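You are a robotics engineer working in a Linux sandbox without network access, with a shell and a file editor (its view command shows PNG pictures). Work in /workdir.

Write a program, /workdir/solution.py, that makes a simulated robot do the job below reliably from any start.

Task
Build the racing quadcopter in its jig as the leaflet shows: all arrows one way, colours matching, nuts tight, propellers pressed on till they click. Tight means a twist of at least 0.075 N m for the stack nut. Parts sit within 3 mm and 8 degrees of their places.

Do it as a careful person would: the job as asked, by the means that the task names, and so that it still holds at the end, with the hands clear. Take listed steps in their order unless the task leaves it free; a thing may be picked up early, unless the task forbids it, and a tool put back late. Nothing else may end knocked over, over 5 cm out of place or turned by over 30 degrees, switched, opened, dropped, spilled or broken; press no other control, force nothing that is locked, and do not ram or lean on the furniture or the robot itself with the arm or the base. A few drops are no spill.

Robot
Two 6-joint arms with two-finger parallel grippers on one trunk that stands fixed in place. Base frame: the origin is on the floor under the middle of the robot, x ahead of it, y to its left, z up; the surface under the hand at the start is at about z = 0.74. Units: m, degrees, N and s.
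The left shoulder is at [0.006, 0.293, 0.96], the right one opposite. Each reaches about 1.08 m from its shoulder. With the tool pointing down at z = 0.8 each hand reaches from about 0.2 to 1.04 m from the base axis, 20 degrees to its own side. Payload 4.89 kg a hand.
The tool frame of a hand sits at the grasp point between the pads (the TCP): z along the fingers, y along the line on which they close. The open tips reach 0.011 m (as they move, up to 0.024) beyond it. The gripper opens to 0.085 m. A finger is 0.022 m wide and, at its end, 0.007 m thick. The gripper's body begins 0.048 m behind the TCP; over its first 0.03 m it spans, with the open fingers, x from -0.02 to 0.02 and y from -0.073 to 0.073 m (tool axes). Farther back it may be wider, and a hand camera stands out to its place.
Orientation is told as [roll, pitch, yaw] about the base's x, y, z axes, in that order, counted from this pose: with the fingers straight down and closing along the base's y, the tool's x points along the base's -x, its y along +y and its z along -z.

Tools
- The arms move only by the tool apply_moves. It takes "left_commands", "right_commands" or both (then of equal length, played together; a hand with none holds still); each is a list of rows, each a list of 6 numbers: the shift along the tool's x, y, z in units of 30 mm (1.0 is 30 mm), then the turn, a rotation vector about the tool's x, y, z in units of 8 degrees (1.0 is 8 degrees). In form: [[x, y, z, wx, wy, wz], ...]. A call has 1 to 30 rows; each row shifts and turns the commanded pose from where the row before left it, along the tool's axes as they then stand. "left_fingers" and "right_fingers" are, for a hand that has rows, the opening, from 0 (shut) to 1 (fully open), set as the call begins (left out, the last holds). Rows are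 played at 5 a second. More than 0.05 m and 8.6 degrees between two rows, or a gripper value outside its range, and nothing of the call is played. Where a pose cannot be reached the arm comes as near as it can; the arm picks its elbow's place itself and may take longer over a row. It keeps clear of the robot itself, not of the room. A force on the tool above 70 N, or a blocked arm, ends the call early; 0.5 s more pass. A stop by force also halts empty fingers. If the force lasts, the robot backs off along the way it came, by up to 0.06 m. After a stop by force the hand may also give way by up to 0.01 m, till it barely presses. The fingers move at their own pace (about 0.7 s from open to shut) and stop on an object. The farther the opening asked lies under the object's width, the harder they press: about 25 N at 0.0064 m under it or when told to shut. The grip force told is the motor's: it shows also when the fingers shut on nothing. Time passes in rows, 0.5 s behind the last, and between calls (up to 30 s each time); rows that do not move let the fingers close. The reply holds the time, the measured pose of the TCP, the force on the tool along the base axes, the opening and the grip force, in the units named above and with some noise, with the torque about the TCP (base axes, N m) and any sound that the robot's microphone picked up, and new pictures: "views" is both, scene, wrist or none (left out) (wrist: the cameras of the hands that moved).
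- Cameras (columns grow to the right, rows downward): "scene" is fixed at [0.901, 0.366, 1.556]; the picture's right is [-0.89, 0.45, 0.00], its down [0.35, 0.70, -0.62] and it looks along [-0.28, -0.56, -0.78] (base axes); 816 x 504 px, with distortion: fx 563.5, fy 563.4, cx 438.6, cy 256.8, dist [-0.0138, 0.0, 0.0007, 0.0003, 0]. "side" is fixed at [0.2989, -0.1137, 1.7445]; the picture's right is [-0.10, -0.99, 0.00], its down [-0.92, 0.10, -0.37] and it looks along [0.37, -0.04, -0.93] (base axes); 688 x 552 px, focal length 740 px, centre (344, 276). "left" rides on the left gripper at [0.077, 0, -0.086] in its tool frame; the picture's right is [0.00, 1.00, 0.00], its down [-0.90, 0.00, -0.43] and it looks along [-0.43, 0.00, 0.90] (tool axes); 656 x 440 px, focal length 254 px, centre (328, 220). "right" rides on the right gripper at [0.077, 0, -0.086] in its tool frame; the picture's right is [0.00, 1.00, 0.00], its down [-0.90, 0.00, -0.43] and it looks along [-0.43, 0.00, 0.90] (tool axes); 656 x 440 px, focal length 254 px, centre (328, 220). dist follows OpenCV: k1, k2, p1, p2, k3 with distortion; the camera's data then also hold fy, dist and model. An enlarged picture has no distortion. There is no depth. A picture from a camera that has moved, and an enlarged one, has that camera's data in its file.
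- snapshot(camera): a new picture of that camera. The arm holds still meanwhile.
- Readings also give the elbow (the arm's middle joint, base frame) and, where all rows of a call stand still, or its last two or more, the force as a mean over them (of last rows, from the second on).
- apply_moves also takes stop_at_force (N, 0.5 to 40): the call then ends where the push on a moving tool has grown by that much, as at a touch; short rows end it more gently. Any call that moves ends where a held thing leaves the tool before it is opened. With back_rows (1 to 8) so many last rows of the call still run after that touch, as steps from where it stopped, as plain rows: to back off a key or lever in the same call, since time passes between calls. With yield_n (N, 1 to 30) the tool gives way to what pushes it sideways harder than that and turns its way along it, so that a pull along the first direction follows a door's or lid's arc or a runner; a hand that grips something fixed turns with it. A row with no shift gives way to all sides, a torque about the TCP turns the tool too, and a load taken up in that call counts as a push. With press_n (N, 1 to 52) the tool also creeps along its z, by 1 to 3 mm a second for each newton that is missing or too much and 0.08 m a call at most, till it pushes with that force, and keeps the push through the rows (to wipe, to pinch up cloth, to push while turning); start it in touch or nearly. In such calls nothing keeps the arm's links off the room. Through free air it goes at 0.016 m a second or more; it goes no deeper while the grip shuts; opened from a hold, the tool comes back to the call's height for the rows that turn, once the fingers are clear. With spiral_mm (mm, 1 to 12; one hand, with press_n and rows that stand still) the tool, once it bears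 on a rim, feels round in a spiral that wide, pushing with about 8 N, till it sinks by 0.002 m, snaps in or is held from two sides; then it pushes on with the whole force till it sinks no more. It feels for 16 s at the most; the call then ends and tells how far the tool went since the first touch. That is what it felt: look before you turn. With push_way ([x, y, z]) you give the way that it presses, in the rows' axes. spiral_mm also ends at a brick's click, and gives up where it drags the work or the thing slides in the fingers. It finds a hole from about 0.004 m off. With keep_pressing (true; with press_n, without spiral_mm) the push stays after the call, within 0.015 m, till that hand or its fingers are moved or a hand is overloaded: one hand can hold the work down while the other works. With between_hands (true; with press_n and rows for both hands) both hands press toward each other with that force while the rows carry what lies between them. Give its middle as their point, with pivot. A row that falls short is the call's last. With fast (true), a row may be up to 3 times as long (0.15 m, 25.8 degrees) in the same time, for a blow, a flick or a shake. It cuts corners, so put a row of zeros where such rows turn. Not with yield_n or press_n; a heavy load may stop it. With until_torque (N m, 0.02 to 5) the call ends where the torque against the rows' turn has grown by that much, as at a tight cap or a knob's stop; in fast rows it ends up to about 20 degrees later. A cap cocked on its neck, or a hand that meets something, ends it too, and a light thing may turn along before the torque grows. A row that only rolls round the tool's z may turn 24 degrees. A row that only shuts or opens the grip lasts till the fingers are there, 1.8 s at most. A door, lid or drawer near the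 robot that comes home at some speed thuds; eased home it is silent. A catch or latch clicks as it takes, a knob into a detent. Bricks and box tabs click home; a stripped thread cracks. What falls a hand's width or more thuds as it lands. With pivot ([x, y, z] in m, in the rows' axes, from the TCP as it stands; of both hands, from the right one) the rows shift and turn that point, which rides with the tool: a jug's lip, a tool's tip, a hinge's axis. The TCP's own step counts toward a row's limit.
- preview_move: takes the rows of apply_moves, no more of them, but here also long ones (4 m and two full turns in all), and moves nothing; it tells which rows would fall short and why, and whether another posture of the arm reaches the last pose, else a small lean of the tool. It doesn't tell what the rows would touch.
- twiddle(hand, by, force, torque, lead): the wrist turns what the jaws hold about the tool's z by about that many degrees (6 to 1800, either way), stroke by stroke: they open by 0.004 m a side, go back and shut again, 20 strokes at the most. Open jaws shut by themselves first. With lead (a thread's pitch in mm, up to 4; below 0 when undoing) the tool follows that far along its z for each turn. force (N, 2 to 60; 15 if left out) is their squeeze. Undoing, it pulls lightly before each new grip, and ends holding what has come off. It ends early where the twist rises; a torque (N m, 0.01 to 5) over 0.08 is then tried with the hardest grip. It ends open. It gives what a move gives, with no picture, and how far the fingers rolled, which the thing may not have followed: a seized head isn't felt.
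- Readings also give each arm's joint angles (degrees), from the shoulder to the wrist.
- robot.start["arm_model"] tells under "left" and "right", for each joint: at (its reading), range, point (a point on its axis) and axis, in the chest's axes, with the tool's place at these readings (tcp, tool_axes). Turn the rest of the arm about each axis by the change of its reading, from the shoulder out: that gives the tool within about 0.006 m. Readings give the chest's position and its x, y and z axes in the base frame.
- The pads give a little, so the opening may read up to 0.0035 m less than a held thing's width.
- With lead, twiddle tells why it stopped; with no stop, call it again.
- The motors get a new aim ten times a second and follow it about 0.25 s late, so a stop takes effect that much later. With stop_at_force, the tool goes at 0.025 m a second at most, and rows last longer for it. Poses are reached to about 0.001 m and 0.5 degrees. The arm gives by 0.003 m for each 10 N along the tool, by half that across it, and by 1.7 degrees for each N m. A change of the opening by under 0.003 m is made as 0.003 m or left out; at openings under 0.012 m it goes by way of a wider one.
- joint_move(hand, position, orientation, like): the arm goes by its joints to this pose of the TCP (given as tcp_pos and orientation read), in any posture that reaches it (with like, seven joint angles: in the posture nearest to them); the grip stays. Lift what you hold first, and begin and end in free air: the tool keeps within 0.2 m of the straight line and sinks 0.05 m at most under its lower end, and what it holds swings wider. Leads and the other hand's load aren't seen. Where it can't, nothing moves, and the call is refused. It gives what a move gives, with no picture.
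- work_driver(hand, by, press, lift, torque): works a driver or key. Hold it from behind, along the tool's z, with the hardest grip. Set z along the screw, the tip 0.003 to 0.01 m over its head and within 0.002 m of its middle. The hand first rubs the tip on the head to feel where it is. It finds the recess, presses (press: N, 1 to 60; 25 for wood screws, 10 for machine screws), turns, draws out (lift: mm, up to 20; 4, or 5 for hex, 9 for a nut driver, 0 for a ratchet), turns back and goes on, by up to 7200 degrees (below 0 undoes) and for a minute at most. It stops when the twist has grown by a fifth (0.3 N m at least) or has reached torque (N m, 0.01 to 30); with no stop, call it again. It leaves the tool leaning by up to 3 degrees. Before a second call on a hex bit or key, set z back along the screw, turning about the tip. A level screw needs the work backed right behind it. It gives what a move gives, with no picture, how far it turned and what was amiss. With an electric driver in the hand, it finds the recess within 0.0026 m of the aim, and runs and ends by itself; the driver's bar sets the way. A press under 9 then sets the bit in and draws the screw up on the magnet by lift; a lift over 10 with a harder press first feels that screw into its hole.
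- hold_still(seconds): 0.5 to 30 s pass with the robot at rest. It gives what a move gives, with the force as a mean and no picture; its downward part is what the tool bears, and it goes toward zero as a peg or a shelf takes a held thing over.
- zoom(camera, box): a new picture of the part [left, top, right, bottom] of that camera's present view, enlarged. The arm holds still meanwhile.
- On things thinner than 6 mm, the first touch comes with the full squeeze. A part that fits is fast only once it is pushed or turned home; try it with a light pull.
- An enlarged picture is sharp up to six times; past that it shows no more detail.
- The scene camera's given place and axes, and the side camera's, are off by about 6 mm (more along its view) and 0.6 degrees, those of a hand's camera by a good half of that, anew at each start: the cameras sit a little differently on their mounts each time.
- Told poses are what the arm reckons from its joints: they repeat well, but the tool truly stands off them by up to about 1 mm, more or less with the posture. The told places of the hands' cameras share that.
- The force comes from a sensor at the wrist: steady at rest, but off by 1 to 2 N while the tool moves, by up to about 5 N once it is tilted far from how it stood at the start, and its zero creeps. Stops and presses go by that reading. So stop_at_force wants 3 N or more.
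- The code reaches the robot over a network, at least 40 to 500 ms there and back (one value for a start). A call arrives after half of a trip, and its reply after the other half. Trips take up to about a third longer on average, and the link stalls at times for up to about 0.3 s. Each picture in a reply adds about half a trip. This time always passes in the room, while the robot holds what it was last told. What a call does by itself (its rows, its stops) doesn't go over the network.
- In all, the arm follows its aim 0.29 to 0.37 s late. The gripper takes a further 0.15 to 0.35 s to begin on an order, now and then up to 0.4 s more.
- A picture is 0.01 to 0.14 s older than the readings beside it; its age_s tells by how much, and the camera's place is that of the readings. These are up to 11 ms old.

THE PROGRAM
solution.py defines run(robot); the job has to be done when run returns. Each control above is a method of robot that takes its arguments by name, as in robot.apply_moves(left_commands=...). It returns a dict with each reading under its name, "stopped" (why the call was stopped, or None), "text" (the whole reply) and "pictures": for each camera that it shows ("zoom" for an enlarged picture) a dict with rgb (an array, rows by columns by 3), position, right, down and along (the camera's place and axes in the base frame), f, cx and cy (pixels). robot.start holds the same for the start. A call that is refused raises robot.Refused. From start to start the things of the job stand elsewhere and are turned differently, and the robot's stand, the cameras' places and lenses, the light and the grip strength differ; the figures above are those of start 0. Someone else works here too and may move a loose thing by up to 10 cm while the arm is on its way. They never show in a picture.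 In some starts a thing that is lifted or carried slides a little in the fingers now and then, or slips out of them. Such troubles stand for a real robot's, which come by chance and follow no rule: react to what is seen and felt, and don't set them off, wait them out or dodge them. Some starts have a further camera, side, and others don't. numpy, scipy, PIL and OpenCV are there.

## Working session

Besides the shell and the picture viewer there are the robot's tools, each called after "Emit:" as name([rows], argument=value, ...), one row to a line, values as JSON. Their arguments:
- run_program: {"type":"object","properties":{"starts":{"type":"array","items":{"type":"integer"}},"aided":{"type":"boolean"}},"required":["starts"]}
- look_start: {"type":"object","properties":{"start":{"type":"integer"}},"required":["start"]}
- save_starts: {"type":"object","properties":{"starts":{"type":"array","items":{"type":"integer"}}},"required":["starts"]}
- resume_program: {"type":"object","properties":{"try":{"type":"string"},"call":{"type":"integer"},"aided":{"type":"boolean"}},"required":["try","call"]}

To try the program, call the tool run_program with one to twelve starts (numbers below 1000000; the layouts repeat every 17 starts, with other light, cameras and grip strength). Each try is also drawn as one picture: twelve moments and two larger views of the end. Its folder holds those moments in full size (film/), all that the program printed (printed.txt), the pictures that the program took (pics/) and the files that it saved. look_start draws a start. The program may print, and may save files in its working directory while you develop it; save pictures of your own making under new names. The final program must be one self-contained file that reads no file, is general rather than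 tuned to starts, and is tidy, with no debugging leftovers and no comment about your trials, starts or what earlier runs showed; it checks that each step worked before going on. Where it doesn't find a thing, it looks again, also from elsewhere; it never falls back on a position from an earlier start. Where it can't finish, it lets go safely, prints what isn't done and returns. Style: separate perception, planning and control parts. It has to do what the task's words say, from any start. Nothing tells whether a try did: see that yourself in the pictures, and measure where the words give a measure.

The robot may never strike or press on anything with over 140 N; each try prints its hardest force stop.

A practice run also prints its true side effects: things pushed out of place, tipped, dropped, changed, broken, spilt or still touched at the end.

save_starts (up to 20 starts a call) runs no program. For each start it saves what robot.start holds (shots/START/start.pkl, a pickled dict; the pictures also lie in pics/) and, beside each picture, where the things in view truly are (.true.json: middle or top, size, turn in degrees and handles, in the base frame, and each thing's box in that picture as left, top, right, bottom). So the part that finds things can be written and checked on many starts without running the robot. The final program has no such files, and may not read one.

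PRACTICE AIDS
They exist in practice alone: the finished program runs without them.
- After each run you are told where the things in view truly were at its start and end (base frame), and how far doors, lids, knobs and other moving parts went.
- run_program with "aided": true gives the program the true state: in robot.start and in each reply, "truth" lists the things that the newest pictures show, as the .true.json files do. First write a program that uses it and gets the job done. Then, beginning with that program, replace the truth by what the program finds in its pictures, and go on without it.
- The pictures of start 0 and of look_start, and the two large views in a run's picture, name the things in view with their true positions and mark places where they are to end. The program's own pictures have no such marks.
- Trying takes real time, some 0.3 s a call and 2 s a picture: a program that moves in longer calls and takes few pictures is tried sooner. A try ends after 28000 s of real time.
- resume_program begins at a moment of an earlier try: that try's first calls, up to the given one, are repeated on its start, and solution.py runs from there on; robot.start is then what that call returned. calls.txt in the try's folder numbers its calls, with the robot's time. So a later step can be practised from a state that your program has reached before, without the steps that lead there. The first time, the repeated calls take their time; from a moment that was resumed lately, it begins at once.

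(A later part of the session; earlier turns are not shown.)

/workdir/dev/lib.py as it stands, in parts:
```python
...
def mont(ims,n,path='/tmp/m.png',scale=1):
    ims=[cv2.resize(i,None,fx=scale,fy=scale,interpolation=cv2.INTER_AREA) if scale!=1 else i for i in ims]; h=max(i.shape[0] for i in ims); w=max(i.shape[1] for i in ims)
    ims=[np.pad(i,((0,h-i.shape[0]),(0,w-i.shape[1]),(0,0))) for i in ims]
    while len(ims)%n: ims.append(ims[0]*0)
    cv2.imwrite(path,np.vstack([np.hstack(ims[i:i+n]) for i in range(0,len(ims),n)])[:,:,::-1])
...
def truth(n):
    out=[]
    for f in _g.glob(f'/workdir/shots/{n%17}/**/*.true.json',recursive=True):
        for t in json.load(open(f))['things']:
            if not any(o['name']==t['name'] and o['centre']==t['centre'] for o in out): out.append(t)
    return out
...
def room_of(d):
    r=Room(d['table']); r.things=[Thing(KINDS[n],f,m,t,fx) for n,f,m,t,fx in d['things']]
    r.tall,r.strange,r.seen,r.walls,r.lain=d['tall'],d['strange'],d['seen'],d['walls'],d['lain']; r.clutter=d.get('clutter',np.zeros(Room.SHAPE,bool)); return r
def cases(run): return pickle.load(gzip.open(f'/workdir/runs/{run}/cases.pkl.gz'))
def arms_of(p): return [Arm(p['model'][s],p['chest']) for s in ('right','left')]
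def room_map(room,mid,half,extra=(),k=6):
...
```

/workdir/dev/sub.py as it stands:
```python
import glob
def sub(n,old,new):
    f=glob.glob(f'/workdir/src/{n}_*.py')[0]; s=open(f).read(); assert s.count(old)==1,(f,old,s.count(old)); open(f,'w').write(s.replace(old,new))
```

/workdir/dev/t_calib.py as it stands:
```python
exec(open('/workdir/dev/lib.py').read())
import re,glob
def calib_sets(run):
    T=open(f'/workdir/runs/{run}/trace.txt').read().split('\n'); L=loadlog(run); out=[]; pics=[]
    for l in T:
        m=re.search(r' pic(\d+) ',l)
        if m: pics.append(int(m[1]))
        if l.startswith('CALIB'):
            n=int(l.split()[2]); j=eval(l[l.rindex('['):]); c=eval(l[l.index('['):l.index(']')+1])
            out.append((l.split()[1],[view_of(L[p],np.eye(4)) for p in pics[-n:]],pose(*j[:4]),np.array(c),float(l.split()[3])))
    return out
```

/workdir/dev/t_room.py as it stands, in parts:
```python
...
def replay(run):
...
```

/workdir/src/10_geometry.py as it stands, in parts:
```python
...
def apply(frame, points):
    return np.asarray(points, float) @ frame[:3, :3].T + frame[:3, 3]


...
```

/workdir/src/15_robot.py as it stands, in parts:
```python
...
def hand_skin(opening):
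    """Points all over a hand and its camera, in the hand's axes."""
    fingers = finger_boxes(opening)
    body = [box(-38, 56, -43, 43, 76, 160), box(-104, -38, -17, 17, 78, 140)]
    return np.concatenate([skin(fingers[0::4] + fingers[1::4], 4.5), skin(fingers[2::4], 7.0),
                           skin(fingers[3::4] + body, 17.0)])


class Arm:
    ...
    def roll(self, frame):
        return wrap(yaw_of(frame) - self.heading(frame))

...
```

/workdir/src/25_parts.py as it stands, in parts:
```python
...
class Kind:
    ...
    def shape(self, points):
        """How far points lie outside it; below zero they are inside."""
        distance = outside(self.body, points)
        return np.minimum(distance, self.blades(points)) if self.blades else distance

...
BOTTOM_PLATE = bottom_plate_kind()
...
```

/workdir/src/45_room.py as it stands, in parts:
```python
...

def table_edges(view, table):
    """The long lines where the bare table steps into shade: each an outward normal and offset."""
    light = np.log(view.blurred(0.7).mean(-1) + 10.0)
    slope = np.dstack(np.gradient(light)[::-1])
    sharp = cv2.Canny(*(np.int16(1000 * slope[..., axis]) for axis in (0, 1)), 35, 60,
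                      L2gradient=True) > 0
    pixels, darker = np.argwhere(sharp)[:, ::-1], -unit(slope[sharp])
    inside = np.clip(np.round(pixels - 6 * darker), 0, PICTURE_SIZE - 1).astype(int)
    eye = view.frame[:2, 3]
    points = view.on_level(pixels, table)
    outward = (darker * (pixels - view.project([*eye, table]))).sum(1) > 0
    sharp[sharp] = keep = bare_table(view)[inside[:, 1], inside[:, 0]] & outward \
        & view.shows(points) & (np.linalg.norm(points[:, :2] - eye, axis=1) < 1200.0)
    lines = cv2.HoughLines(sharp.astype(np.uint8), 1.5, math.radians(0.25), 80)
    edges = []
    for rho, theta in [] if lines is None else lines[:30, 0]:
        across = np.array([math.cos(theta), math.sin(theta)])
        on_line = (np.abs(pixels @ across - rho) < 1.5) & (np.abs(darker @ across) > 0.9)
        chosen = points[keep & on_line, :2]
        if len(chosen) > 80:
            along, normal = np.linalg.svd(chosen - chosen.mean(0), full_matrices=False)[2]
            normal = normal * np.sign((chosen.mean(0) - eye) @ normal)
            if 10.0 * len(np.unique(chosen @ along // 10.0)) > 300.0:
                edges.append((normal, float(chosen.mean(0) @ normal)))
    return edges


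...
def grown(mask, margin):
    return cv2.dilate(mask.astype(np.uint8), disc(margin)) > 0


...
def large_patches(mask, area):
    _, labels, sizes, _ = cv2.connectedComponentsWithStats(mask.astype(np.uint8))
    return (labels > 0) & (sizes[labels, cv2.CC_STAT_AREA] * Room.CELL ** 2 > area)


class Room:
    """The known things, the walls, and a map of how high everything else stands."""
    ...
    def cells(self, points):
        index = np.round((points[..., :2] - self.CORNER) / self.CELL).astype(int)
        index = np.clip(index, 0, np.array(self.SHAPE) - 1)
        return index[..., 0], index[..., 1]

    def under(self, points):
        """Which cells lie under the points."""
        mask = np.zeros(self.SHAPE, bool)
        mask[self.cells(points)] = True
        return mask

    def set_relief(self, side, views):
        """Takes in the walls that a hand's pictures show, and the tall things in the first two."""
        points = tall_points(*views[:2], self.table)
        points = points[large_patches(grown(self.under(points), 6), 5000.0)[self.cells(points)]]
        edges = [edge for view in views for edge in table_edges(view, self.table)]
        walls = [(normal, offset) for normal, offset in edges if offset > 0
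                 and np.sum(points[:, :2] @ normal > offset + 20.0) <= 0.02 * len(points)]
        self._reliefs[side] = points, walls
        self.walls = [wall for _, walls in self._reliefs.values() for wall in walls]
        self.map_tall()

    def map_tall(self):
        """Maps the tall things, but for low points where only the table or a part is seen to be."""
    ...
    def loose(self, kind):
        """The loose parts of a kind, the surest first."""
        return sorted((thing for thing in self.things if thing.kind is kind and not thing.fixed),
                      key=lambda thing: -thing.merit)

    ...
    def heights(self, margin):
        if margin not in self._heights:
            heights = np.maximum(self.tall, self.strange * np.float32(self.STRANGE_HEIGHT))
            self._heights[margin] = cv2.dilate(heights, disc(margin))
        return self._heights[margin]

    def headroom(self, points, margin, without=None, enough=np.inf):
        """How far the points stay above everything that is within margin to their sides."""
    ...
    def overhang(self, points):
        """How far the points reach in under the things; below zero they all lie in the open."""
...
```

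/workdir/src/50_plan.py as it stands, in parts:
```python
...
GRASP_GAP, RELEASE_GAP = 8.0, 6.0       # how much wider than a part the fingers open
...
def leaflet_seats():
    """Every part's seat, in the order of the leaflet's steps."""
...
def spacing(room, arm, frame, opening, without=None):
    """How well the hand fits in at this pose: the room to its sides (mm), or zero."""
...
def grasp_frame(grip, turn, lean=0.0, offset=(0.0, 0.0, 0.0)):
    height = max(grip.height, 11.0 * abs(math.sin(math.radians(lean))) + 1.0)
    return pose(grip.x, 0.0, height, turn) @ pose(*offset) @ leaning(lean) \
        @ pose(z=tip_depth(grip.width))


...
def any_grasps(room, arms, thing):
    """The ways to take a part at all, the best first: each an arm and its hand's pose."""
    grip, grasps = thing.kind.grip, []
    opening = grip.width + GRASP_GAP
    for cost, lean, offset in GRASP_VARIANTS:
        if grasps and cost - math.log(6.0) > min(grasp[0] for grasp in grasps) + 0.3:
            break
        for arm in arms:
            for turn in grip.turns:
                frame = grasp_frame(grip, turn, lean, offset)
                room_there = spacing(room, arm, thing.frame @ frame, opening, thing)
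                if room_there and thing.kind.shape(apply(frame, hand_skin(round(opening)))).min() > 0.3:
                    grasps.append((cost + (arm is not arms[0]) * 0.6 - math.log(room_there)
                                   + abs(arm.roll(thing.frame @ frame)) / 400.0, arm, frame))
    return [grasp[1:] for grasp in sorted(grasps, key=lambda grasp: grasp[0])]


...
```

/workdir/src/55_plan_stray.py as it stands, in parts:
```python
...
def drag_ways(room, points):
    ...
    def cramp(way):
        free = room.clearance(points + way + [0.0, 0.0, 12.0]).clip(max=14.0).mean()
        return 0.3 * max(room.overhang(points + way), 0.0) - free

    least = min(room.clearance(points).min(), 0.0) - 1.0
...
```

```bash
cd /workdir; cat dev/t_room.py; cat dev/lib.py | head -120; ls /tmp/room_*.pkl; cat src/15_robot.py
```

```text
exec(open('/workdir/dev/t_calib.py').read())
def replay(run):
    T=open(f'/workdir/runs/{run}/trace.txt').read(); L=loadlog(run); S=calib_sets(run)
    if len(S)<2: return None
    J=S[0][2]; room=Room(J[2,3]); room.things.append(Thing(JIG,J,fixed=True)); tiles=[]
    for (side,_,_,c,_) in S:
        k=[i for i,l in enumerate(L) if l.get('side')==side][0]
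        part=T[T.index('WALLS '+side):T.index('STOCK')]
        pics=[int(p) for p in re.findall(r' pic(\d+) '+side,part)][:8]
        wide=[view_of(L[k+i],nudge(c)) for i in range(3)]
        for v in wide: v.table_tint=L[pics[0]]['table_tint']
        room.set_relief(side,wide); tiles+=[view_of(L[p]) for p in pics]
    return room,tiles,J
"""exec(open('dev/lib.py').read()) gives the whole library plus picture helpers."""
import glob as _g, pickle, json, sys, time
for _f in sorted(_g.glob('/workdir/src/*.py')): exec(compile(open(_f).read(),_f,'exec'))
np.set_printoptions(suppress=True,linewidth=170,precision=2)
def f6(F): return np.round([*F[:3,3],yaw_of(F),*step_of(F@pose(yaw=-yaw_of(F)))[3:5]],2).tolist()
def gam(im,g=.6): return (255*(im/255.)**g).astype('u1')
def mont(ims,n,path='/tmp/m.png',scale=1):
    ims=[cv2.resize(i,None,fx=scale,fy=scale,interpolation=cv2.INTER_AREA) if scale!=1 else i for i in ims]; h=max(i.shape[0] for i in ims); w=max(i.shape[1] for i in ims)
    ims=[np.pad(i,((0,h-i.shape[0]),(0,w-i.shape[1]),(0,0))) for i in ims]
    while len(ims)%n: ims.append(ims[0]*0)
    cv2.imwrite(path,np.vstack([np.hstack(ims[i:i+n]) for i in range(0,len(ims),n)])[:,:,::-1])
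def loadlog(run):
    L=pickle.load(open((_g.glob(f'/workdir/runs/{run}/log.pkl')+_g.glob(f'/workdir/runs/{run}*/log.pkl'))[0],'rb'))
    for l in L:
        if 'png' in l: l['pic']['rgb']=cv2.imdecode(l['png'],1)
    return L
def view_of(l,corr=None):
    s=l.get('side','right')
    return View(l['pic'],1000*np.array(l['read'][s+'_tcp_pos']),l.get('correction',np.eye(4)) if corr is None else corr,1000*l['read'][s+'_grip_width'],l.get('table_tint'))
def draw(view,outline,F,im=None,col=(0,255,0),blinds=()):
    if im is None: im=gam(view.rgb,.7)
    e=outline.seen(view,F,blinds)
    for u in view.project(apply(F,e.points)):
        i,j=int(round(u[1])),int(round(u[0])); im[i:i+2,j]=col; im[i,j:j+2]=col
    return im
def ortho(v,F,hx,hy,res,grid=10):
    X,Y=np.meshgrid(np.arange(-hx,hx,res),np.arange(hy,-hy,-res))
    uv=v.project(apply(F,np.stack([X,Y,X*0],-1))).astype('f4')
    im=gam(cv2.remap(v.rgb,uv,None,cv2.INTER_LINEAR),.7)
    if grid:
        o=im.copy()
        for x in np.arange(-(hx//grid)*grid,hx,grid): o[:,min(int(round((x+hx)/res)),o.shape[1]-1)]=(255,255,0) if x==0 else (0,255,255)
        for y in np.arange(-(hy//grid)*grid,hy,grid): o[min(int(round((hy-y)/res)),o.shape[0]-1)]=(255,255,0) if y==0 else (0,255,255)
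        im=(0.7*im+0.3*o).astype('u1')
    return im
def truth(n):
    out=[]
    for f in _g.glob(f'/workdir/shots/{n%17}/**/*.true.json',recursive=True):
        for t in json.load(open(f))['things']:
            if not any(o['name']==t['name'] and o['centre']==t['centre'] for o in out): out.append(t)
    return out
def note(*a): pass
import gzip
KINDS={k.name:k for k in PARTS+[JIG]}
def room_of(d):
    r=Room(d['table']); r.things=[Thing(KINDS[n],f,m,t,fx) for n,f,m,t,fx in d['things']]
    r.tall,r.strange,r.seen,r.walls,r.lain=d['tall'],d['strange'],d['seen'],d['walls'],d['lain']; r.clutter=d.get('clutter',np.zeros(Room.SHAPE,bool)); return r
def cases(run): return pickle.load(gzip.open(f'/workdir/runs/{run}/cases.pkl.gz'))
def arms_of(p): return [Arm(p['model'][s],p['chest']) for s in ('right','left')]
def room_map(room,mid,half,extra=(),k=6):
    im=np.zeros((*Room.SHAPE,3),'u1'); im[room.seen]=60; im[room.strange]=(200,60,200); t=room.tall>0; im[t]=np.stack([np.clip(room.tall[t]*1.2,0,255)]*2+[0*room.tall[t]],1)
    i,j=room.cells(np.array(mid)); n=int(half/3); im=cv2.resize(np.pad(im,((n,n),(n,n),(0,0)))[i:i+2*n,j:j+2*n],None,fx=k,fy=k,interpolation=cv2.INTER_NEAREST)
    o=Room.CORNER+3*(np.array([i,j])-n-.5)
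    for pts,col in [(apply(t.frame,t.kind.surface[0]),(0,255,0) if t.fixed else (0,200,255)) for t in room.things]+list(extra):
        for a,b in ((pts[:,:2]-o)/3*k).astype(int):
            if 0<=a<len(im) and 0<=b<len(im): im[a,b]=col
    return im[::-1,::-1].copy()
/tmp/room_027_start44.pkl
/tmp/room_032_start100.pkl
/tmp/room_032_start101.pkl
/tmp/room_032_start102.pkl
/tmp/room_032_start103.pkl
/tmp/room_032_start104.pkl
/tmp/room_032_start105.pkl
/tmp/room_032_start106.pkl
/tmp/room_032_start107.pkl
/tmp/room_033_start100.pkl
/tmp/room_033_start108.pkl
/tmp/room_033_start109.pkl
/tmp/room_033_start111.pkl
/tmp/room_033_start112.pkl
/tmp/room_033_start113.pkl
/tmp/room_033_start114.pkl
/tmp/room_033_start115.pkl
/tmp/room_033_start116.pkl
/tmp/room_033_start117.pkl
/tmp/room_033_start118.pkl
# ======================================================================================
# The robot's shape
# ======================================================================================

FULL_OPENING = 85.0
MOST_ROWS = 30
ROW_UNITS = np.array([-1 / 30, 1 / 30, -1 / 30, -1 / 8, 1 / 8, -1 / 8])
PICTURE_SIZE = np.array([656, 440])
FOCAL_LENGTH = 253.8
CAMERA = np.array([[0.0, 0.9026, 0.4305, -76.75], [1.0, 0.0, 0.0, 0.0],
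                   [0.0, 0.4305, -0.9026, 86.4], [0.0, 0.0, 0.0, 1.0]])


def tip_depth(opening):
    """How far the finger tips reach beyond the grasp point."""
    return math.sqrt(57.15 ** 2 - (opening / 2 - 5.0) ** 2) - 32.4


def box(x0, x1, y0, y1, z0, z1):
    low, high = np.array([x0, y0, z0], float), np.array([x1, y1, z1], float)
    return (low + high) / 2, np.abs(high - low) / 2


def placed_boxes(frame, boxes):
    return [(frame @ pose(*middle), half) for middle, half in boxes]


def finger_boxes(opening, grow=0.0):
    """Boxes round the fingers and their links, in the hand's axes."""
    inner, tip = opening / 2, -tip_depth(opening)
    boxes = []
    for sign in (1, -1):
        boxes += [box(-11, 11, sign * inner, sign * (inner + 6.6), tip, tip + 38),
                  box(-8, 8, sign * (inner + 6), sign * (inner + 13), tip + 6, tip + 38),
                  box(-14, 14, sign * inner, sign * (inner + 32), tip + 39, tip + 62),
                  box(-20, 20, sign * min(inner, 8), sign * max(inner + 32, 66), tip + 62, 100)]
    return [(middle, half + grow) for middle, half in boxes]


def skin(boxes, gap):
    """Points on the faces of boxes, at most gap apart."""
    points = []
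    for middle, half in boxes:
        steps = [np.linspace(-1, 1, math.ceil(2 * size / gap) + 1) for size in half]
        grid = np.stack(np.meshgrid(*steps), -1).reshape(-1, 3)
        points.append(middle + half * grid[np.abs(grid).max(1) == 1])
    return np.concatenate(points)


@lru_cache(maxsize=None)
def hand_skin(opening):
    """Points all over a hand and its camera, in the hand's axes."""
    fingers = finger_boxes(opening)
    body = [box(-38, 56, -43, 43, 76, 160), box(-104, -38, -17, 17, 78, 140)]
    return np.concatenate([skin(fingers[0::4] + fingers[1::4], 4.5), skin(fingers[2::4], 7.0),
                           skin(fingers[3::4] + body, 17.0)])


class Arm:
    """What an arm can reach, from the robot's own arm model."""

    ROLL_RANGE = 165.0
    OVERHANG = 50.0             # of the forearm, beyond the first wrist joint
    GIRTH = 48.0 * unit(skin([box(-1, 1, -1, 1, -1, 1)], 1.0))

    def __init__(self, model, chest):
        points = 1000.0 * (np.array(model["point"]) + chest)
        across = np.array(model["axis"][1])
        tcp = 1000.0 * (np.array(model["tcp"]) + chest)

        def in_plane(vector):
            return float(np.linalg.norm(vector - (vector @ across) * across))

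        self.base = points[0]
        self.offset = float((points[6] - points[0]) @ across)
        self.upper, self.fore = in_plane(points[3] - points[1]), in_plane(points[4] - points[3])
        self.wrist = in_plane(points[6] - points[5]) / math.sqrt(2.0)
        self.tool = self.wrist + float(np.linalg.norm(tcp - points[6]))

    def heading(self, frame):
        """The way that the arm's plane points while the hand is at frame."""
        x, y, _ = frame[:3, 3] + self.tool * frame[:3, 2] - self.base
        aside = math.asin(np.clip(self.offset / math.hypot(x, y), -1, 1))
        return math.degrees(math.atan2(y, x) - aside)

    def roll(self, frame):
        return wrap(yaw_of(frame) - self.heading(frame))

    def wrist_joints(self, frame):
        """The arm's plane, and in its axes the two joints between the hand and the forearm."""
        plane = pose(*self.base, self.heading(frame))
        hand = inverse(plane) @ frame
        outer = hand[:3, 3] + self.tool * hand[:3, 2]
        return plane, outer, outer - self.wrist * unit(np.cross([0.0, 1.0, 0.0], hand[:3, 2]))

    def spare(self, frame):
        """How much farther the arm could stretch at this pose; below zero it is out of reach."""
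        stretch = math.hypot(*self.wrist_joints(frame)[2][::2])
        return min(self.upper + self.fore - 6.0 - stretch, stretch - 135.0)

    def links(self, frame):
        """Points round the wrist and the forearm while the hand is at frame."""
        plane, outer, inner = self.wrist_joints(frame)
        stretch = math.hypot(inner[0], inner[2])
        bend = (self.upper ** 2 + stretch ** 2 - self.fore ** 2) / (2 * self.upper * stretch)
        rise = math.atan2(inner[2], inner[0]) + math.acos(np.clip(bend, -1, 1))
        elbow = self.upper * np.array([math.cos(rise), 0.0, math.sin(rise)])
        heel = inner * [1, 0, 1]
        joints = [apply(inverse(plane) @ frame, [0, 0, 160.0]), outer,
                  inner + 20.0 * unit(inner - outer), heel + self.OVERHANG * unit(heel - elbow),
                  elbow]
        spine = np.concatenate([np.linspace(a, b, 5) for a, b in zip(joints, joints[1:])])
        return apply(plane, (spine[:, None] + self.GIRTH).reshape(-1, 3))

    def reaches(self, frame, spare=0.0):
        return self.spare(frame) > spare and abs(self.roll(frame)) < self.ROLL_RANGE

    def path(self, start, goal, stride):
        """Poses from start to goal, with the wrist rolling the way that its joint allows."""
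        def parts(frame):
            lean = frame @ pose(yaw=-yaw_of(frame))
            return np.append(step_of(lean), self.heading(frame) + self.roll(frame))

        a, b = parts(start), parts(goal)
        turn = np.linalg.norm(b[3:6] - a[3:6]) + abs(b[6] - a[6])
        count = max(1, math.ceil(np.linalg.norm(b[:3] - a[:3]) / stride), math.ceil(turn / 8.0))
        between = [a + (b - a) * (index + 1) / count for index in range(count)]
        return [nudge(values[:6]) @ pose(yaw=values[6]) for values in between]
```

```bash
cd /workdir; export OMP_NUM_THREADS=1 OPENBLAS_NUM_THREADS=1; cat > /tmp/a.py <<'E'
exec(open('/workdir/dev/lib.py').read())
for n in range(17):
    T=truth(n)
    lf=[t for t in T if 'leaflet' in t['name']]
    if not lf: print(n,'no leaflet'); continue
    l=lf[0]
    c=np.array(l['centre'])
    near=sorted((np.hypot(*(np.array(t['centre'])-c)[:2]),t['name']) for t in T if t is not l)[:2]
    print(n,{k:l[k] for k in l if k in('centre','size','turn','yaw')},[(round(a*1000),b) for a,b in near])
print(lf[0])
ims=[cv2.imread(f'/workdir/shots/{n}/pics/000_scene.png')[:,:,::-1] for n in (13,1,10)]
mont(ims,2)
E
python3 /tmp/a.py 2>&1 | cut -c1-260
```

```text
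0 no leaflet
1 no leaflet
2 no leaflet
3 no leaflet
4 no leaflet
5 no leaflet
6 no leaflet
7 no leaflet
8 no leaflet
9 no leaflet
10 no leaflet
11 no leaflet
12 no leaflet
13 no leaflet
14 no leaflet
15 no leaflet
16 no leaflet
Traceback (most recent call last):
  File "/tmp/a.py", line 10, in <module>
    print(lf[0])
          ~~^^^
IndexError: list index out of range
```

View /tmp/m.png

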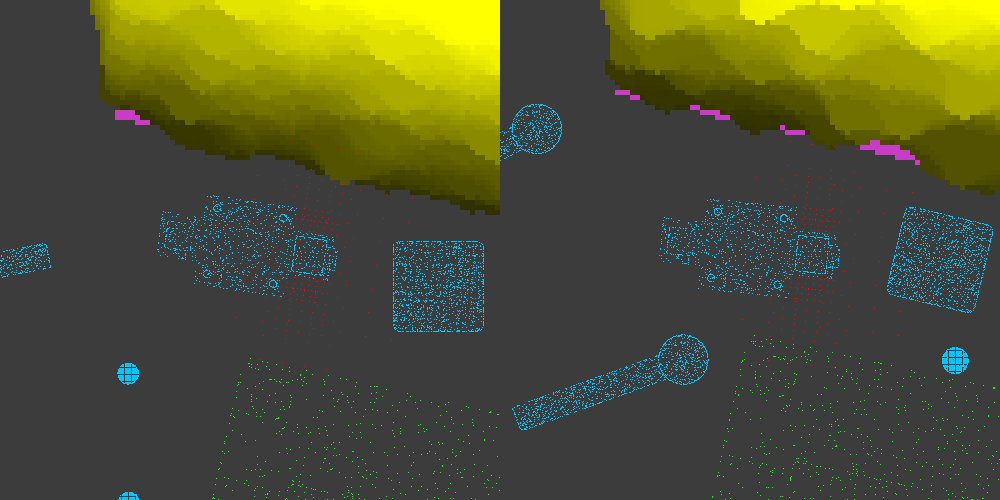

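```bash
cd /workdir; export OMP_NUM_THREADS=1 OPENBLAS_NUM_THREADS=1; cat > /tmp/a.py <<'E'
exec(open('/workdir/dev/lib.py').read())
T=truth(13)
print(sorted({t['name'] for t in T}))
print(T[0])
ims=[cv2.imread(f'/workdir/shots/{n}/pics/000_scene.png')[:,:,::-1] for n in (13,1,10)]
mont(ims,2)
E
python3 /tmp/a.py 2>&1 | cut -c1-900
```

```text
['bottom plate', 'flight controller', 'motor arm', 'push-on propeller', 'spacer sleeve', 'speed controller', 'stack nut', 'top plate']
{'name': 'bottom plate', 'centre': [0.849, -0.108, 0.766], 'size': [0.109, 0.054, 0.053], 'yaw': -98.0, 'tilt': 0, 'foot_top_z': [0.74, 0.793], 'box': [220, 358, 271, 428]}
```

View /tmp/m.png

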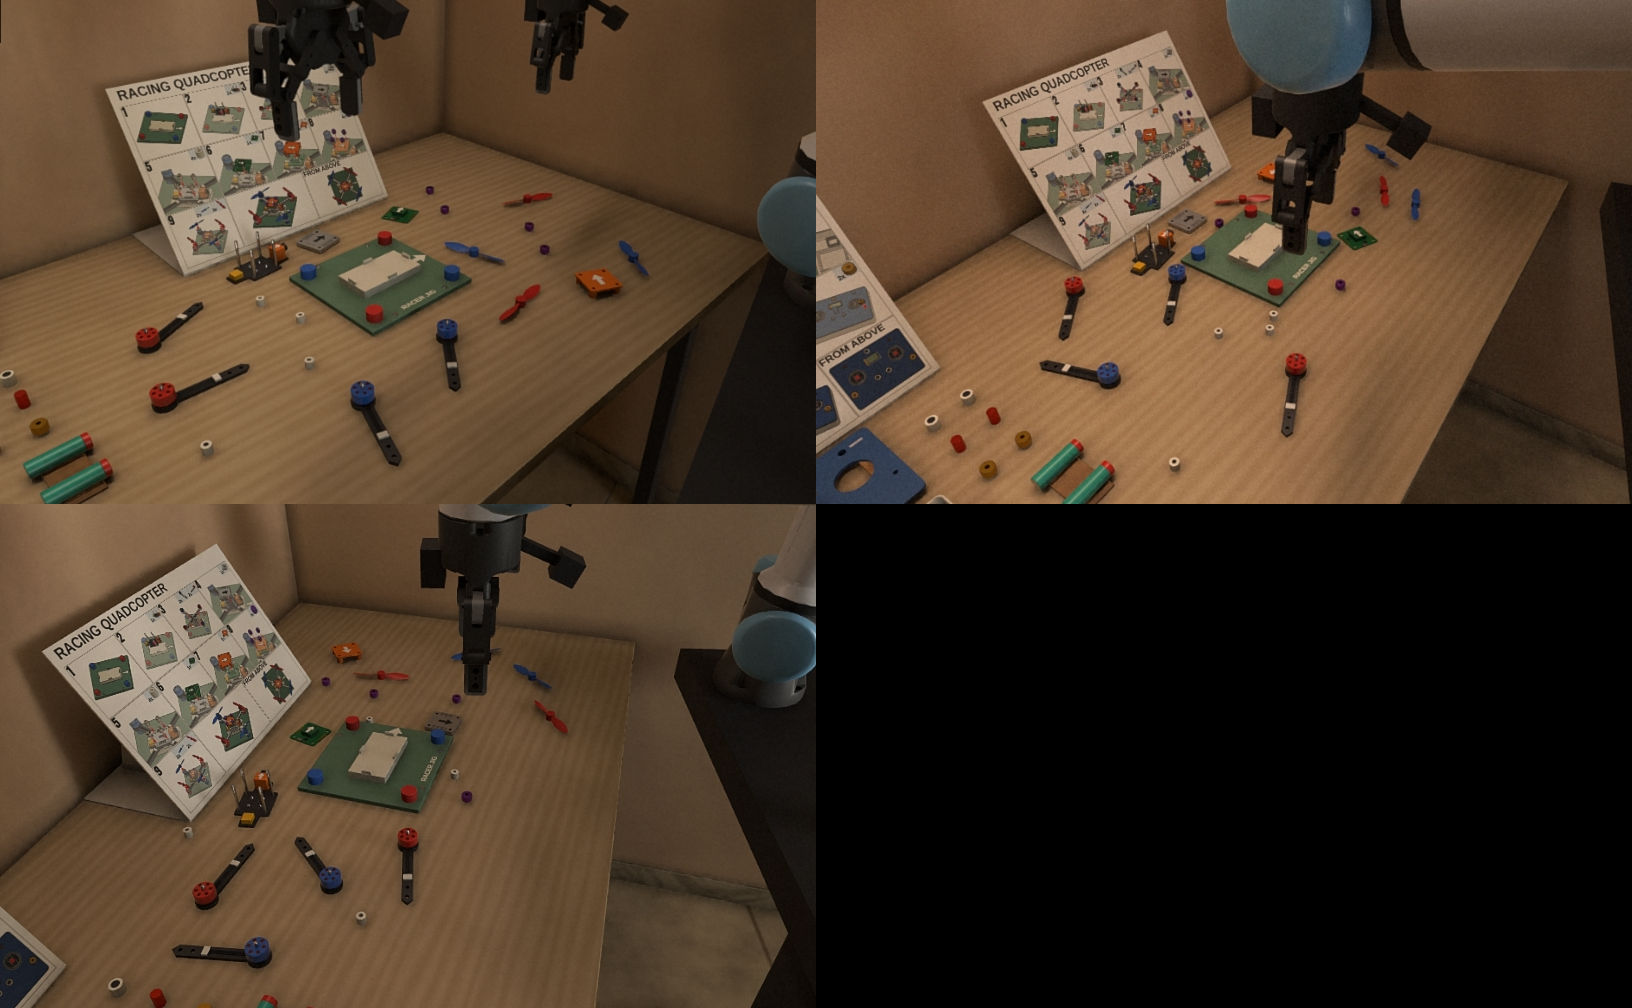

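```bash
cd /workdir; export OMP_NUM_THREADS=1 OPENBLAS_NUM_THREADS=1; cat > /tmp/a.py <<'E'
exec(open('/workdir/dev/t_room.py').read())
import os
out={}
for f in sorted(_g.glob('/tmp/room_*.pkl')):
    run=f[10:-4]
    r=replay(run)
    if r is None: continue
    room,tiles,J=r
    out[run]=({s:room._reliefs[s][0] for s in room._reliefs},room.table)
pickle.dump(out,open('/tmp/relief.pkl','wb'))
E
time python3 /tmp/a.py 2>&1 | tail -3
cat > /tmp/b.py <<'E'
exec(open('/workdir/dev/lib.py').read())
D=pickle.load(open('/tmp/relief.pkl','rb'))
room=Room(740)
for run,(R,table) in D.items():
    for side,P in R.items():
        n,lab=cv2.connectedComponents(np.uint8(grown(room.under(P),6)))
        L=lab[room.cells(P)]
        for k in range(1,n):
            Q=P[L==k]
            if len(Q)<300: continue
            S=Q
            for tol in (40,20,12,8):
                c=S.mean(0); nn=np.linalg.svd(S-c,full_matrices=False)[2][2]; nn*=np.sign(nn[2]); d=(Q-c)@nn; S=Q[np.abs(d)<tol]
            foot=c[:2]+nn[:2]/np.hypot(*nn[:2])**2*(c[2]-table)*nn[2]
            print(run[4:],side[0],len(Q),'tilt %.1f az %.1f'%(np.degrees(np.arccos(nn[2])),np.degrees(np.arctan2(nn[1],nn[0]))),'foot',foot.round(),'in8 %.2f'%(np.abs(d)<8).mean(),'pct',np.percentile(d,[1,10,90,99,99.9,100]).round(),'top',Q[:,2].max().round()-740)
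E
python3 /tmp/b.py | cut -c1-170 | head -70
```

```text
start44 r 7052 tilt 59.4 az 167.2 foot [ 915. -293.] in8 0.78 pct [-15.  -9.   8.  15.  21.  51.] top 296.0
start44 r 4730 tilt 59.5 az 168.0 foot [1062.  351.] in8 0.74 pct [-89. -11.   8.  14.  19.  22.] top 267.0
start44 r 301 tilt 83.7 az 114.6 foot [1135.  100.] in8 0.75 pct [-15.  -6.  20.  33.  34.  34.] top 260.0
start44 l 6087 tilt 60.1 az 167.3 foot [ 939. -203.] in8 0.83 pct [-132.   -9.    6.   11.   14.   19.] top 265.0
start44 l 5645 tilt 60.6 az 167.0 foot [1073.  373.] in8 0.82 pct [-16.  -9.   7.  13.  17.  24.] top 269.0
start100 r 8123 tilt 59.5 az 166.7 foot [ 868. -241.] in8 0.82 pct [-14.  -8.   7.  15.  22.  26.] top 273.0
start100 r 3444 tilt 60.6 az 168.7 foot [1006.  340.] in8 0.84 pct [-111.   -7.    7.   13.   21.   23.] top 269.0
start100 l 7524 tilt 60.4 az 164.9 foot [ 882. -140.] in8 0.95 pct [-11.  -6.   5.   8.  12.  15.] top 268.0
start100 l 6796 tilt 59.6 az 166.7 foot [1027.  432.] in8 0.80 pct [-59.  -9.   8.  12.  16.  20.] top 285.0
start101 r 8510 tilt 59.4 az 168.9 foot [ 875. -224.] in8 0.94 pct [-9. -5.  6. 10. 15. 38.] top 300.0
start101 r 3895 tilt 60.8 az 168.0 foot [991. 313.] in8 0.86 pct [-136.  -10.    4.    9.   12.   17.] top 270.0
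start101 l 7572 tilt 59.8 az 169.3 foot [ 898. -145.] in8 0.90 pct [-14.  -6.   6.  11.  19.  23.] top 271.0
start101 l 6960 tilt 60.0 az 166.3 foot [1023.  429.] in8 0.86 pct [-12.  -7.   7.  15.  52. 117.] top 298.0
start102 r 8654 tilt 60.5 az 167.7 foot [ 877. -250.] in8 0.92 pct [-11.  -6.   6.  11.  16.  38.] top 266.0
start102 r 3303 tilt 61.1 az 167.1 foot [1017.  338.] in8 0.85 pct [-123.   -6.    7.   11.   14.   15.] top 263.0
start102 l 6896 tilt 58.5 az 167.2 foot [ 885. -155.] in8 0.89 pct [-12.  -6.   7.  11.  16.  17.] top 264.0
start102 l 6474 tilt 59.4 az 165.5 foot [1032.  430.] in8 0.89 pct [-34.  -6.   6.  13.  21.  29.] top 266.0
start103 r 7025 tilt 58.9 az 165.9 foot [ 916. -245.] in8 0.83 pct [-16.  -7.   8.  14.  17.  18.] top 268.0
start103 r 3692 tilt 59.5 az 166.3 foot [1067.  376.] in8 0.81 pct [-35.  -9.   7.  13.  16.  18.] top 259.0
start103 l 7690 tilt 61.1 az 165.0 foot [ 935. -172.] in8 0.76 pct [-20.  -9.   9.  21.  27.  31.] top 266.0
start103 l 5853 tilt 60.6 az 166.8 foot [1082.  426.] in8 0.81 pct [-33.  -9.   7.  13.  15.  16.] top 275.0
start104 r 7811 tilt 60.0 az 167.3 foot [ 872. -242.] in8 0.91 pct [-12.  -6.   6.  11.  14.  19.] top 268.0
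start104 r 4242 tilt 59.9 az 167.9 foot [1008.  327.] in8 0.65 pct [-133. -109.    6.   12.   14.   15.] top 263.0
start104 l 6984 tilt 59.7 az 165.5 foot [ 886. -143.] in8 0.84 pct [-120.   -9.    7.   11.   16.   19.] top 266.0
start104 l 6981 tilt 59.9 az 168.1 foot [1012.  414.] in8 0.84 pct [-88.  -9.   6.  11.  15.  18.] top 276.0
start105 r 8865 tilt 60.0 az 172.3 foot [ 861. -223.] in8 0.93 pct [-12.  -6.   6.   9.  17.  22.] top 270.0
start105 r 3504 tilt 60.7 az 167.3 foot [1007.  329.] in8 0.85 pct [-132.   -7.    6.   11.   12.   13.] top 266.0
start105 l 7455 tilt 59.4 az 173.7 foot [ 874. -142.] in8 0.95 pct [-11.  -6.   5.   9.  14.  23.] top 269.0
start105 l 6727 tilt 60.0 az 168.0 foot [1018.  426.] in8 0.89 pct [-12.  -6.   7.  11.  14.  18.] top 294.0
start106 r 8477 tilt 59.4 az 166.9 foot [ 871. -243.] in8 0.84 pct [-17.  -7.   7.  14.  20.  30.] top 271.0
start106 r 3357 tilt 61.0 az 166.8 foot [1029.  348.] in8 0.81 pct [-112.  -10.    6.   13.   23.   29.] top 276.0
start106 l 7022 tilt 59.7 az 171.0 foot [ 899. -166.] in8 0.92 pct [-10.  -6.   6.  12.  15.  23.] top 266.0
start106 l 6759 tilt 60.1 az 168.9 foot [1014.  427.] in8 0.87 pct [-12.  -6.   7.  12.  18.  33.] top 290.0
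start107 r 7650 tilt 60.7 az 165.7 foot [ 921. -337.] in8 0.87 pct [-12.  -6.   7.  14.  19.  23.] top 272.0
start107 r 5111 tilt 60.6 az 166.0 foot [1080.  334.] in8 0.79 pct [-101.  -10.    7.   14.   19.   24.] top 275.0
start107 l 4821 tilt 60.1 az 165.9 foot [ 951. -228.] in8 0.96 pct [-8. -5.  6. 10. 12. 14.] top 268.0
start107 l 5086 tilt 60.2 az 167.1 foot [1085.  327.] in8 0.85 pct [-15.  -8.   7.  12.  15.  16.] top 265.0
start100 r 8379 tilt 59.0 az 168.2 foot [ 865. -241.] in8 0.94 pct [-9. -6.  6. 10. 27. 62.] top 275.0
start100 r 3997 tilt 58.1 az 168.2 foot [980. 317.] in8 0.76 pct [-135.  -13.    7.   13.   16.   17.] top 273.0
start100 l 6726 tilt 59.6 az 172.0 foot [ 912. -178.] in8 0.94 pct [-10.  -5.   5.  10.  13.  19.] top 259.0
start100 l 7133 tilt 59.4 az 170.1 foot [1012.  422.] in8 0.83 pct [-12.  -7.   8.  12.  14.  16.] top 270.0
start108 r 8263 tilt 60.2 az 167.7 foot [ 875. -240.] in8 0.96 pct [-10.  -6.   5.   8.  11.  12.] top 300.0
start108 r 3253 tilt 60.4 az 167.6 foot [1002.  326.] in8 0.91 pct [-10.  -5.   7.  10.  12.  13.] top 266.0
start108 l 7196 tilt 59.3 az 168.2 foot [ 896. -158.] in8 0.94 pct [-93.  -5.   6.   9.  12.  15.] top 263.0
start108 l 6798 tilt 59.4 az 167.4 foot [1020.  427.] in8 0.84 pct [-57.  -8.   7.  11.  13.  18.] top 266.0
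start109 r 7699 tilt 59.4 az 164.0 foot [ 915. -292.] in8 0.87 pct [-13.  -7.   7.  13.  16.  29.] top 270.0
start109 r 3586 tilt 60.4 az 166.6 foot [1119.  385.] in8 0.76 pct [-29.  -9.   8.  14.  21.  22.] top 265.0
start109 l 6251 tilt 60.5 az 166.4 foot [ 935. -202.] in8 0.81 pct [-15.  -8.   8.  17.  21.  26.] top 264.0
start109 l 5432 tilt 60.1 az 165.9 foot [1085.  378.] in8 0.68 pct [-18. -10.  10.  16.  19.  21.] top 269.0
start111 r 8001 tilt 60.1 az 165.7 foot [ 875. -338.] in8 0.96 pct [-9. -5.  5.  9. 17. 34.] top 269.0
start111 r 5109 tilt 60.0 az 167.7 foot [1030.  302.] in8 0.76 pct [-127. -100.    7.   11.   15.   17.] top 265.0
start111 l 5432 tilt 59.7 az 168.7 foot [ 909. -213.] in8 0.85 pct [-132.  -12.    5.    9.   12.   16.] top 262.0
start111 l 6055 tilt 60.1 az 167.1 foot [1030.  328.] in8 0.84 pct [-25.  -7.   7.  12.  14.  15.] top 266.0
start112 r 6686 tilt 60.6 az 166.2 foot [ 925. -291.] in8 0.86 pct [-12.  -7.   7.  13.  16.  18.] top 270.0
start112 r 4278 tilt 61.2 az 167.1 foot [1088.  366.] in8 0.77 pct [-24.  -8.   9.  14.  16.  17.] top 267.0
start112 l 6429 tilt 58.7 az 165.9 foot [ 933. -187.] in8 0.79 pct [-18.  -8.   9.  17.  31.  41.] top 266.0
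start112 l 5730 tilt 59.3 az 166.3 foot [1072.  375.] in8 0.75 pct [-17.  -9.   9.  17.  30.  39.] top 266.0
start113 r 6913 tilt 58.6 az 168.2 foot [ 920. -340.] in8 0.80 pct [-14.  -8.   8.  14.  23.  25.] top 280.0
start113 r 4988 tilt 59.8 az 169.1 foot [1060.  310.] in8 0.78 pct [-78.  -9.   8.  13.  19.  23.] top 271.0
start113 l 5030 tilt 61.2 az 172.2 foot [ 976. -261.] in8 0.70 pct [-23. -10.  12.  26.  29.  30.] top 258.0
start113 l 5930 tilt 60.1 az 170.3 foot [1072.  317.] in8 0.70 pct [-21. -10.   9.  16.  24.  26.] top 265.0
start113 l 367 tilt 0.9 az 90.0 foot [1176. 3779.] in8 0.89 pct [-7. -6.  8. 15. 17. 17.] top 65.0
start114 r 6763 tilt 59.3 az 167.1 foot [ 926. -242.] in8 0.88 pct [-12.  -7.   7.  14.  20.  22.] top 264.0
start114 r 3399 tilt 60.1 az 165.3 foot [1081.  375.] in8 0.77 pct [-90. -10.   7.  12.  18.  19.] top 261.0
start114 l 7095 tilt 58.8 az 167.8 foot [ 935. -181.] in8 0.81 pct [-14.  -8.   8.  13.  21.  25.] top 267.0
start114 l 5456 tilt 59.3 az 167.0 foot [1073.  426.] in8 0.71 pct [-14.  -8.  10.  20.  34. 117.] top 287.0
start115 r 8436 tilt 60.6 az 165.1 foot [ 871. -239.] in8 0.96 pct [-10.  -5.   5.   9.  13.  20.] top 315.0
start115 r 3281 tilt 60.7 az 165.2 foot [1022.  348.] in8 0.89 pct [-111.   -7.    6.   11.   13.   15.] top 267.0
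start115 l 7553 tilt 59.1 az 165.1 foot [ 882. -142.] in8 0.89 pct [-13.  -7.   6.  10.  14.  18.] top 268.0
start115 l 6449 tilt 60.5 az 165.6 foot [1035.  433.] in8 0.86 pct [-10.  -6.   8.  14.  21.  24.] top 292.0
real	0m54.536s
user	0m52.207s
sys	0m2.099s
```

```bash
cd /workdir; export OMP_NUM_THREADS=1 OPENBLAS_NUM_THREADS=1; cat > /tmp/e.py <<'E'
exec(open('/workdir/dev/sub.py').read())
sub('45','''def table_edges(view, table):''','''def flattened(points):
    """The points on one tall thing; if that is a board, less their scatter about its plane."""
    near = points
    for reach, share in ((40.0, 0.6), (20.0, 0.6), (12.0, 0.6), (8.0, 0.55)):
        normal = np.linalg.svd(near - near.mean(0), full_matrices=False)[2][-1]
        off = (points - near.mean(0)) @ normal
        near = points[np.abs(off) < reach]
        if len(near) < share * len(points):
            return points
    return points - np.outer(off * (np.abs(off) < 35.0), normal)


def table_edges(view, table):''')
sub('45','''        points = points[large_patches(grown(self.under(points), 6), 5000.0)[self.cells(points)]]
''','''        patches = large_patches(grown(self.under(points), 6), 5000.0)
        labels = cv2.connectedComponents(np.uint8(patches))[1][self.cells(points)]
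        points = np.concatenate([points[:0], *(flattened(points[labels == label])
                                               for label in np.unique(labels[labels > 0]))])
''')
sub('45','''    for reach, share in ((40.0, 0.6), (20.0, 0.6), (12.0, 0.6), (8.0, 0.55)):''','''    for reach in (40.0, 20.0, 12.0, 8.0):''')
sub('45','''len(near) < share * len(points)''','''len(near) < 0.55 * len(points)''')
sub('55','''        return 0.3 * max(room.overhang(points + way), 0.0) - free
''','''        looming = room.heights(45.0)[room.cells(points + way)].mean()
        return 0.3 * max(room.overhang(points + way), 0.0) + 0.1 * looming - free
''')
sub('50','''        for arm in arms:
            for turn in grip.turns:
                frame = grasp_frame(grip, turn, lean, offset)
                room_there = spacing(room, arm, thing.frame @ frame, opening, thing)
                if room_there and thing.kind.shape(apply(frame, hand_skin(round(opening)))).min() > 0.3:
                    grasps.append((cost + (arm is not arms[0]) * 0.6 - math.log(room_there)
                                   + abs(arm.roll(thing.frame @ frame)) / 400.0, arm, frame))
''','''        for arm, turn in itertools.product(arms, grip.turns):
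            frame = grasp_frame(grip, turn, lean, offset)
            room_there = spacing(room, arm, thing.frame @ frame, opening, thing)
            if room_there and thing.kind.shape(apply(frame, hand_skin(round(opening)))).min() > 0.3:
                grasps.append((cost + (arm is not arms[0]) * 0.6 - math.log(room_there)
                               + abs(arm.roll(thing.frame @ frame)) / 400.0, arm, frame))
''')
E
python3 /tmp/e.py
cat > /tmp/b.py <<'E'
exec(open('/workdir/dev/lib.py').read())
D=pickle.load(open('/tmp/relief.pkl','rb'))
C,P=cases('033_start112'); arms=arms_of(P[0]); seats=leaflet_seats(); ims=[]
for run,(R,table) in D.items():
    d,J=pickle.load(open(f'/tmp/room_{run}.pkl','rb')); room=room_of(d); old=room.tall.copy()
    out=[]
    plate=room.loose(BOTTOM_PLATE)[0]
    def sp():
        room._heights={}
        return [spacing(room,arms[0],plate.frame@grasp_frame(BOTTOM_PLATE.grip,t),BOTTOM_PLATE.grip.width+GRASP_GAP,plate) for t in BOTTOM_PLATE.grip.turns]
    a=sp()
    for side,pts in R.items():
        labels=cv2.connectedComponents(np.uint8(grown(room.under(pts),6)))[1][room.cells(pts)]
        room._reliefs[side]=(np.concatenate([flattened(pts[labels==l]) for l in np.unique(labels)]),[])
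    room.map_tall(); b=sp()
    pts=apply(plate.frame@grasp_frame(BOTTOM_PLATE.grip,BOTTOM_PLATE.grip.turns[0]),hand_skin(round(BOTTOM_PLATE.grip.width+GRASP_GAP)))
    print(run,int(run.split('start')[1])%17,a,b,'head',[round(room.headroom(pts[pts[:,2]>table+38],m,plate)) for m in (0,6,12,18)],'no grasp:',[t.kind.name for t in room.things if not t.fixed and not any_grasps(room,arms,t)])
    if run[-3:] in('115','103','112','113'): ims.append(room_map(room,plate.middle,180,[(pts[pts[:,2]<table+70],(255,0,0))],k=4))
mont(ims,2)
E
python3 /tmp/b.py | cut -c1-170 | head -70
```

```text
027_start44 10 [6.0, 6.0] [6.0, 6.0] head [39, 26, 16, 6] no grasp: []
032_start100 15 [4.0, 4.0] [6.0, 6.0] head [22, 9, 0, -4] no grasp: []
032_start101 16 [6.0, 6.0] [6.0, 6.0] head [39, 39, 39, 39] no grasp: []
032_start102 0 [6.0, 6.0] [6.0, 6.0] head [24, 24, 15, 15] no grasp: []
032_start103 1 [1.2, 1.2] [6.0, 6.0] head [39, 27, 17, 8] no grasp: []
032_start104 2 [4.0, 4.0] [6.0, 6.0] head [16, 7, -1, -8] no grasp: []
032_start105 3 [6.0, 6.0] [6.0, 6.0] head [39, 39, 39, 39] no grasp: []
032_start106 4 [6.0, 6.0] [6.0, 6.0] head [39, 24, 24, 24] no grasp: []
032_start107 5 [6.0, 6.0] [6.0, 6.0] head [39, 39, 24, 24] no grasp: []
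033_start100 15 [6.0, 6.0] [6.0, 6.0] head [27, 24, 6, -2] no grasp: []
033_start108 6 [6.0, 6.0] [6.0, 6.0] head [32, 32, 19, 9] no grasp: []
033_start109 7 [6.0, 6.0] [6.0, 6.0] head [39, 39, 39, 32] no grasp: []
033_start111 9 [6.0, 6.0] [6.0, 6.0] head [39, 39, 32, 24] no grasp: []
033_start112 10 [6.0, 6.0] [6.0, 6.0] head [21, 11, 1, -9] no grasp: []
033_start113 11 [6.0, 6.0] [6.0, 6.0] head [32, 23, 12, 7] no grasp: []
033_start114 12 [6.0, 6.0] [6.0, 6.0] head [29, 13, 9, -5] no grasp: []
033_start115 13 [0.0, 0.0] [1.2, 1.2] head [3, -8, -12, -27] no grasp: []
033_start116 14 [6.0, 6.0] [6.0, 6.0] head [39, 39, 32, 24] no grasp: []
033_start117 15 [6.0, 6.0] [6.0, 6.0] head [32, 32, 27, 17] no grasp: []
033_start118 16 [6.0, 6.0] [6.0, 6.0] head [39, 39, 39, 39] no grasp: []
```

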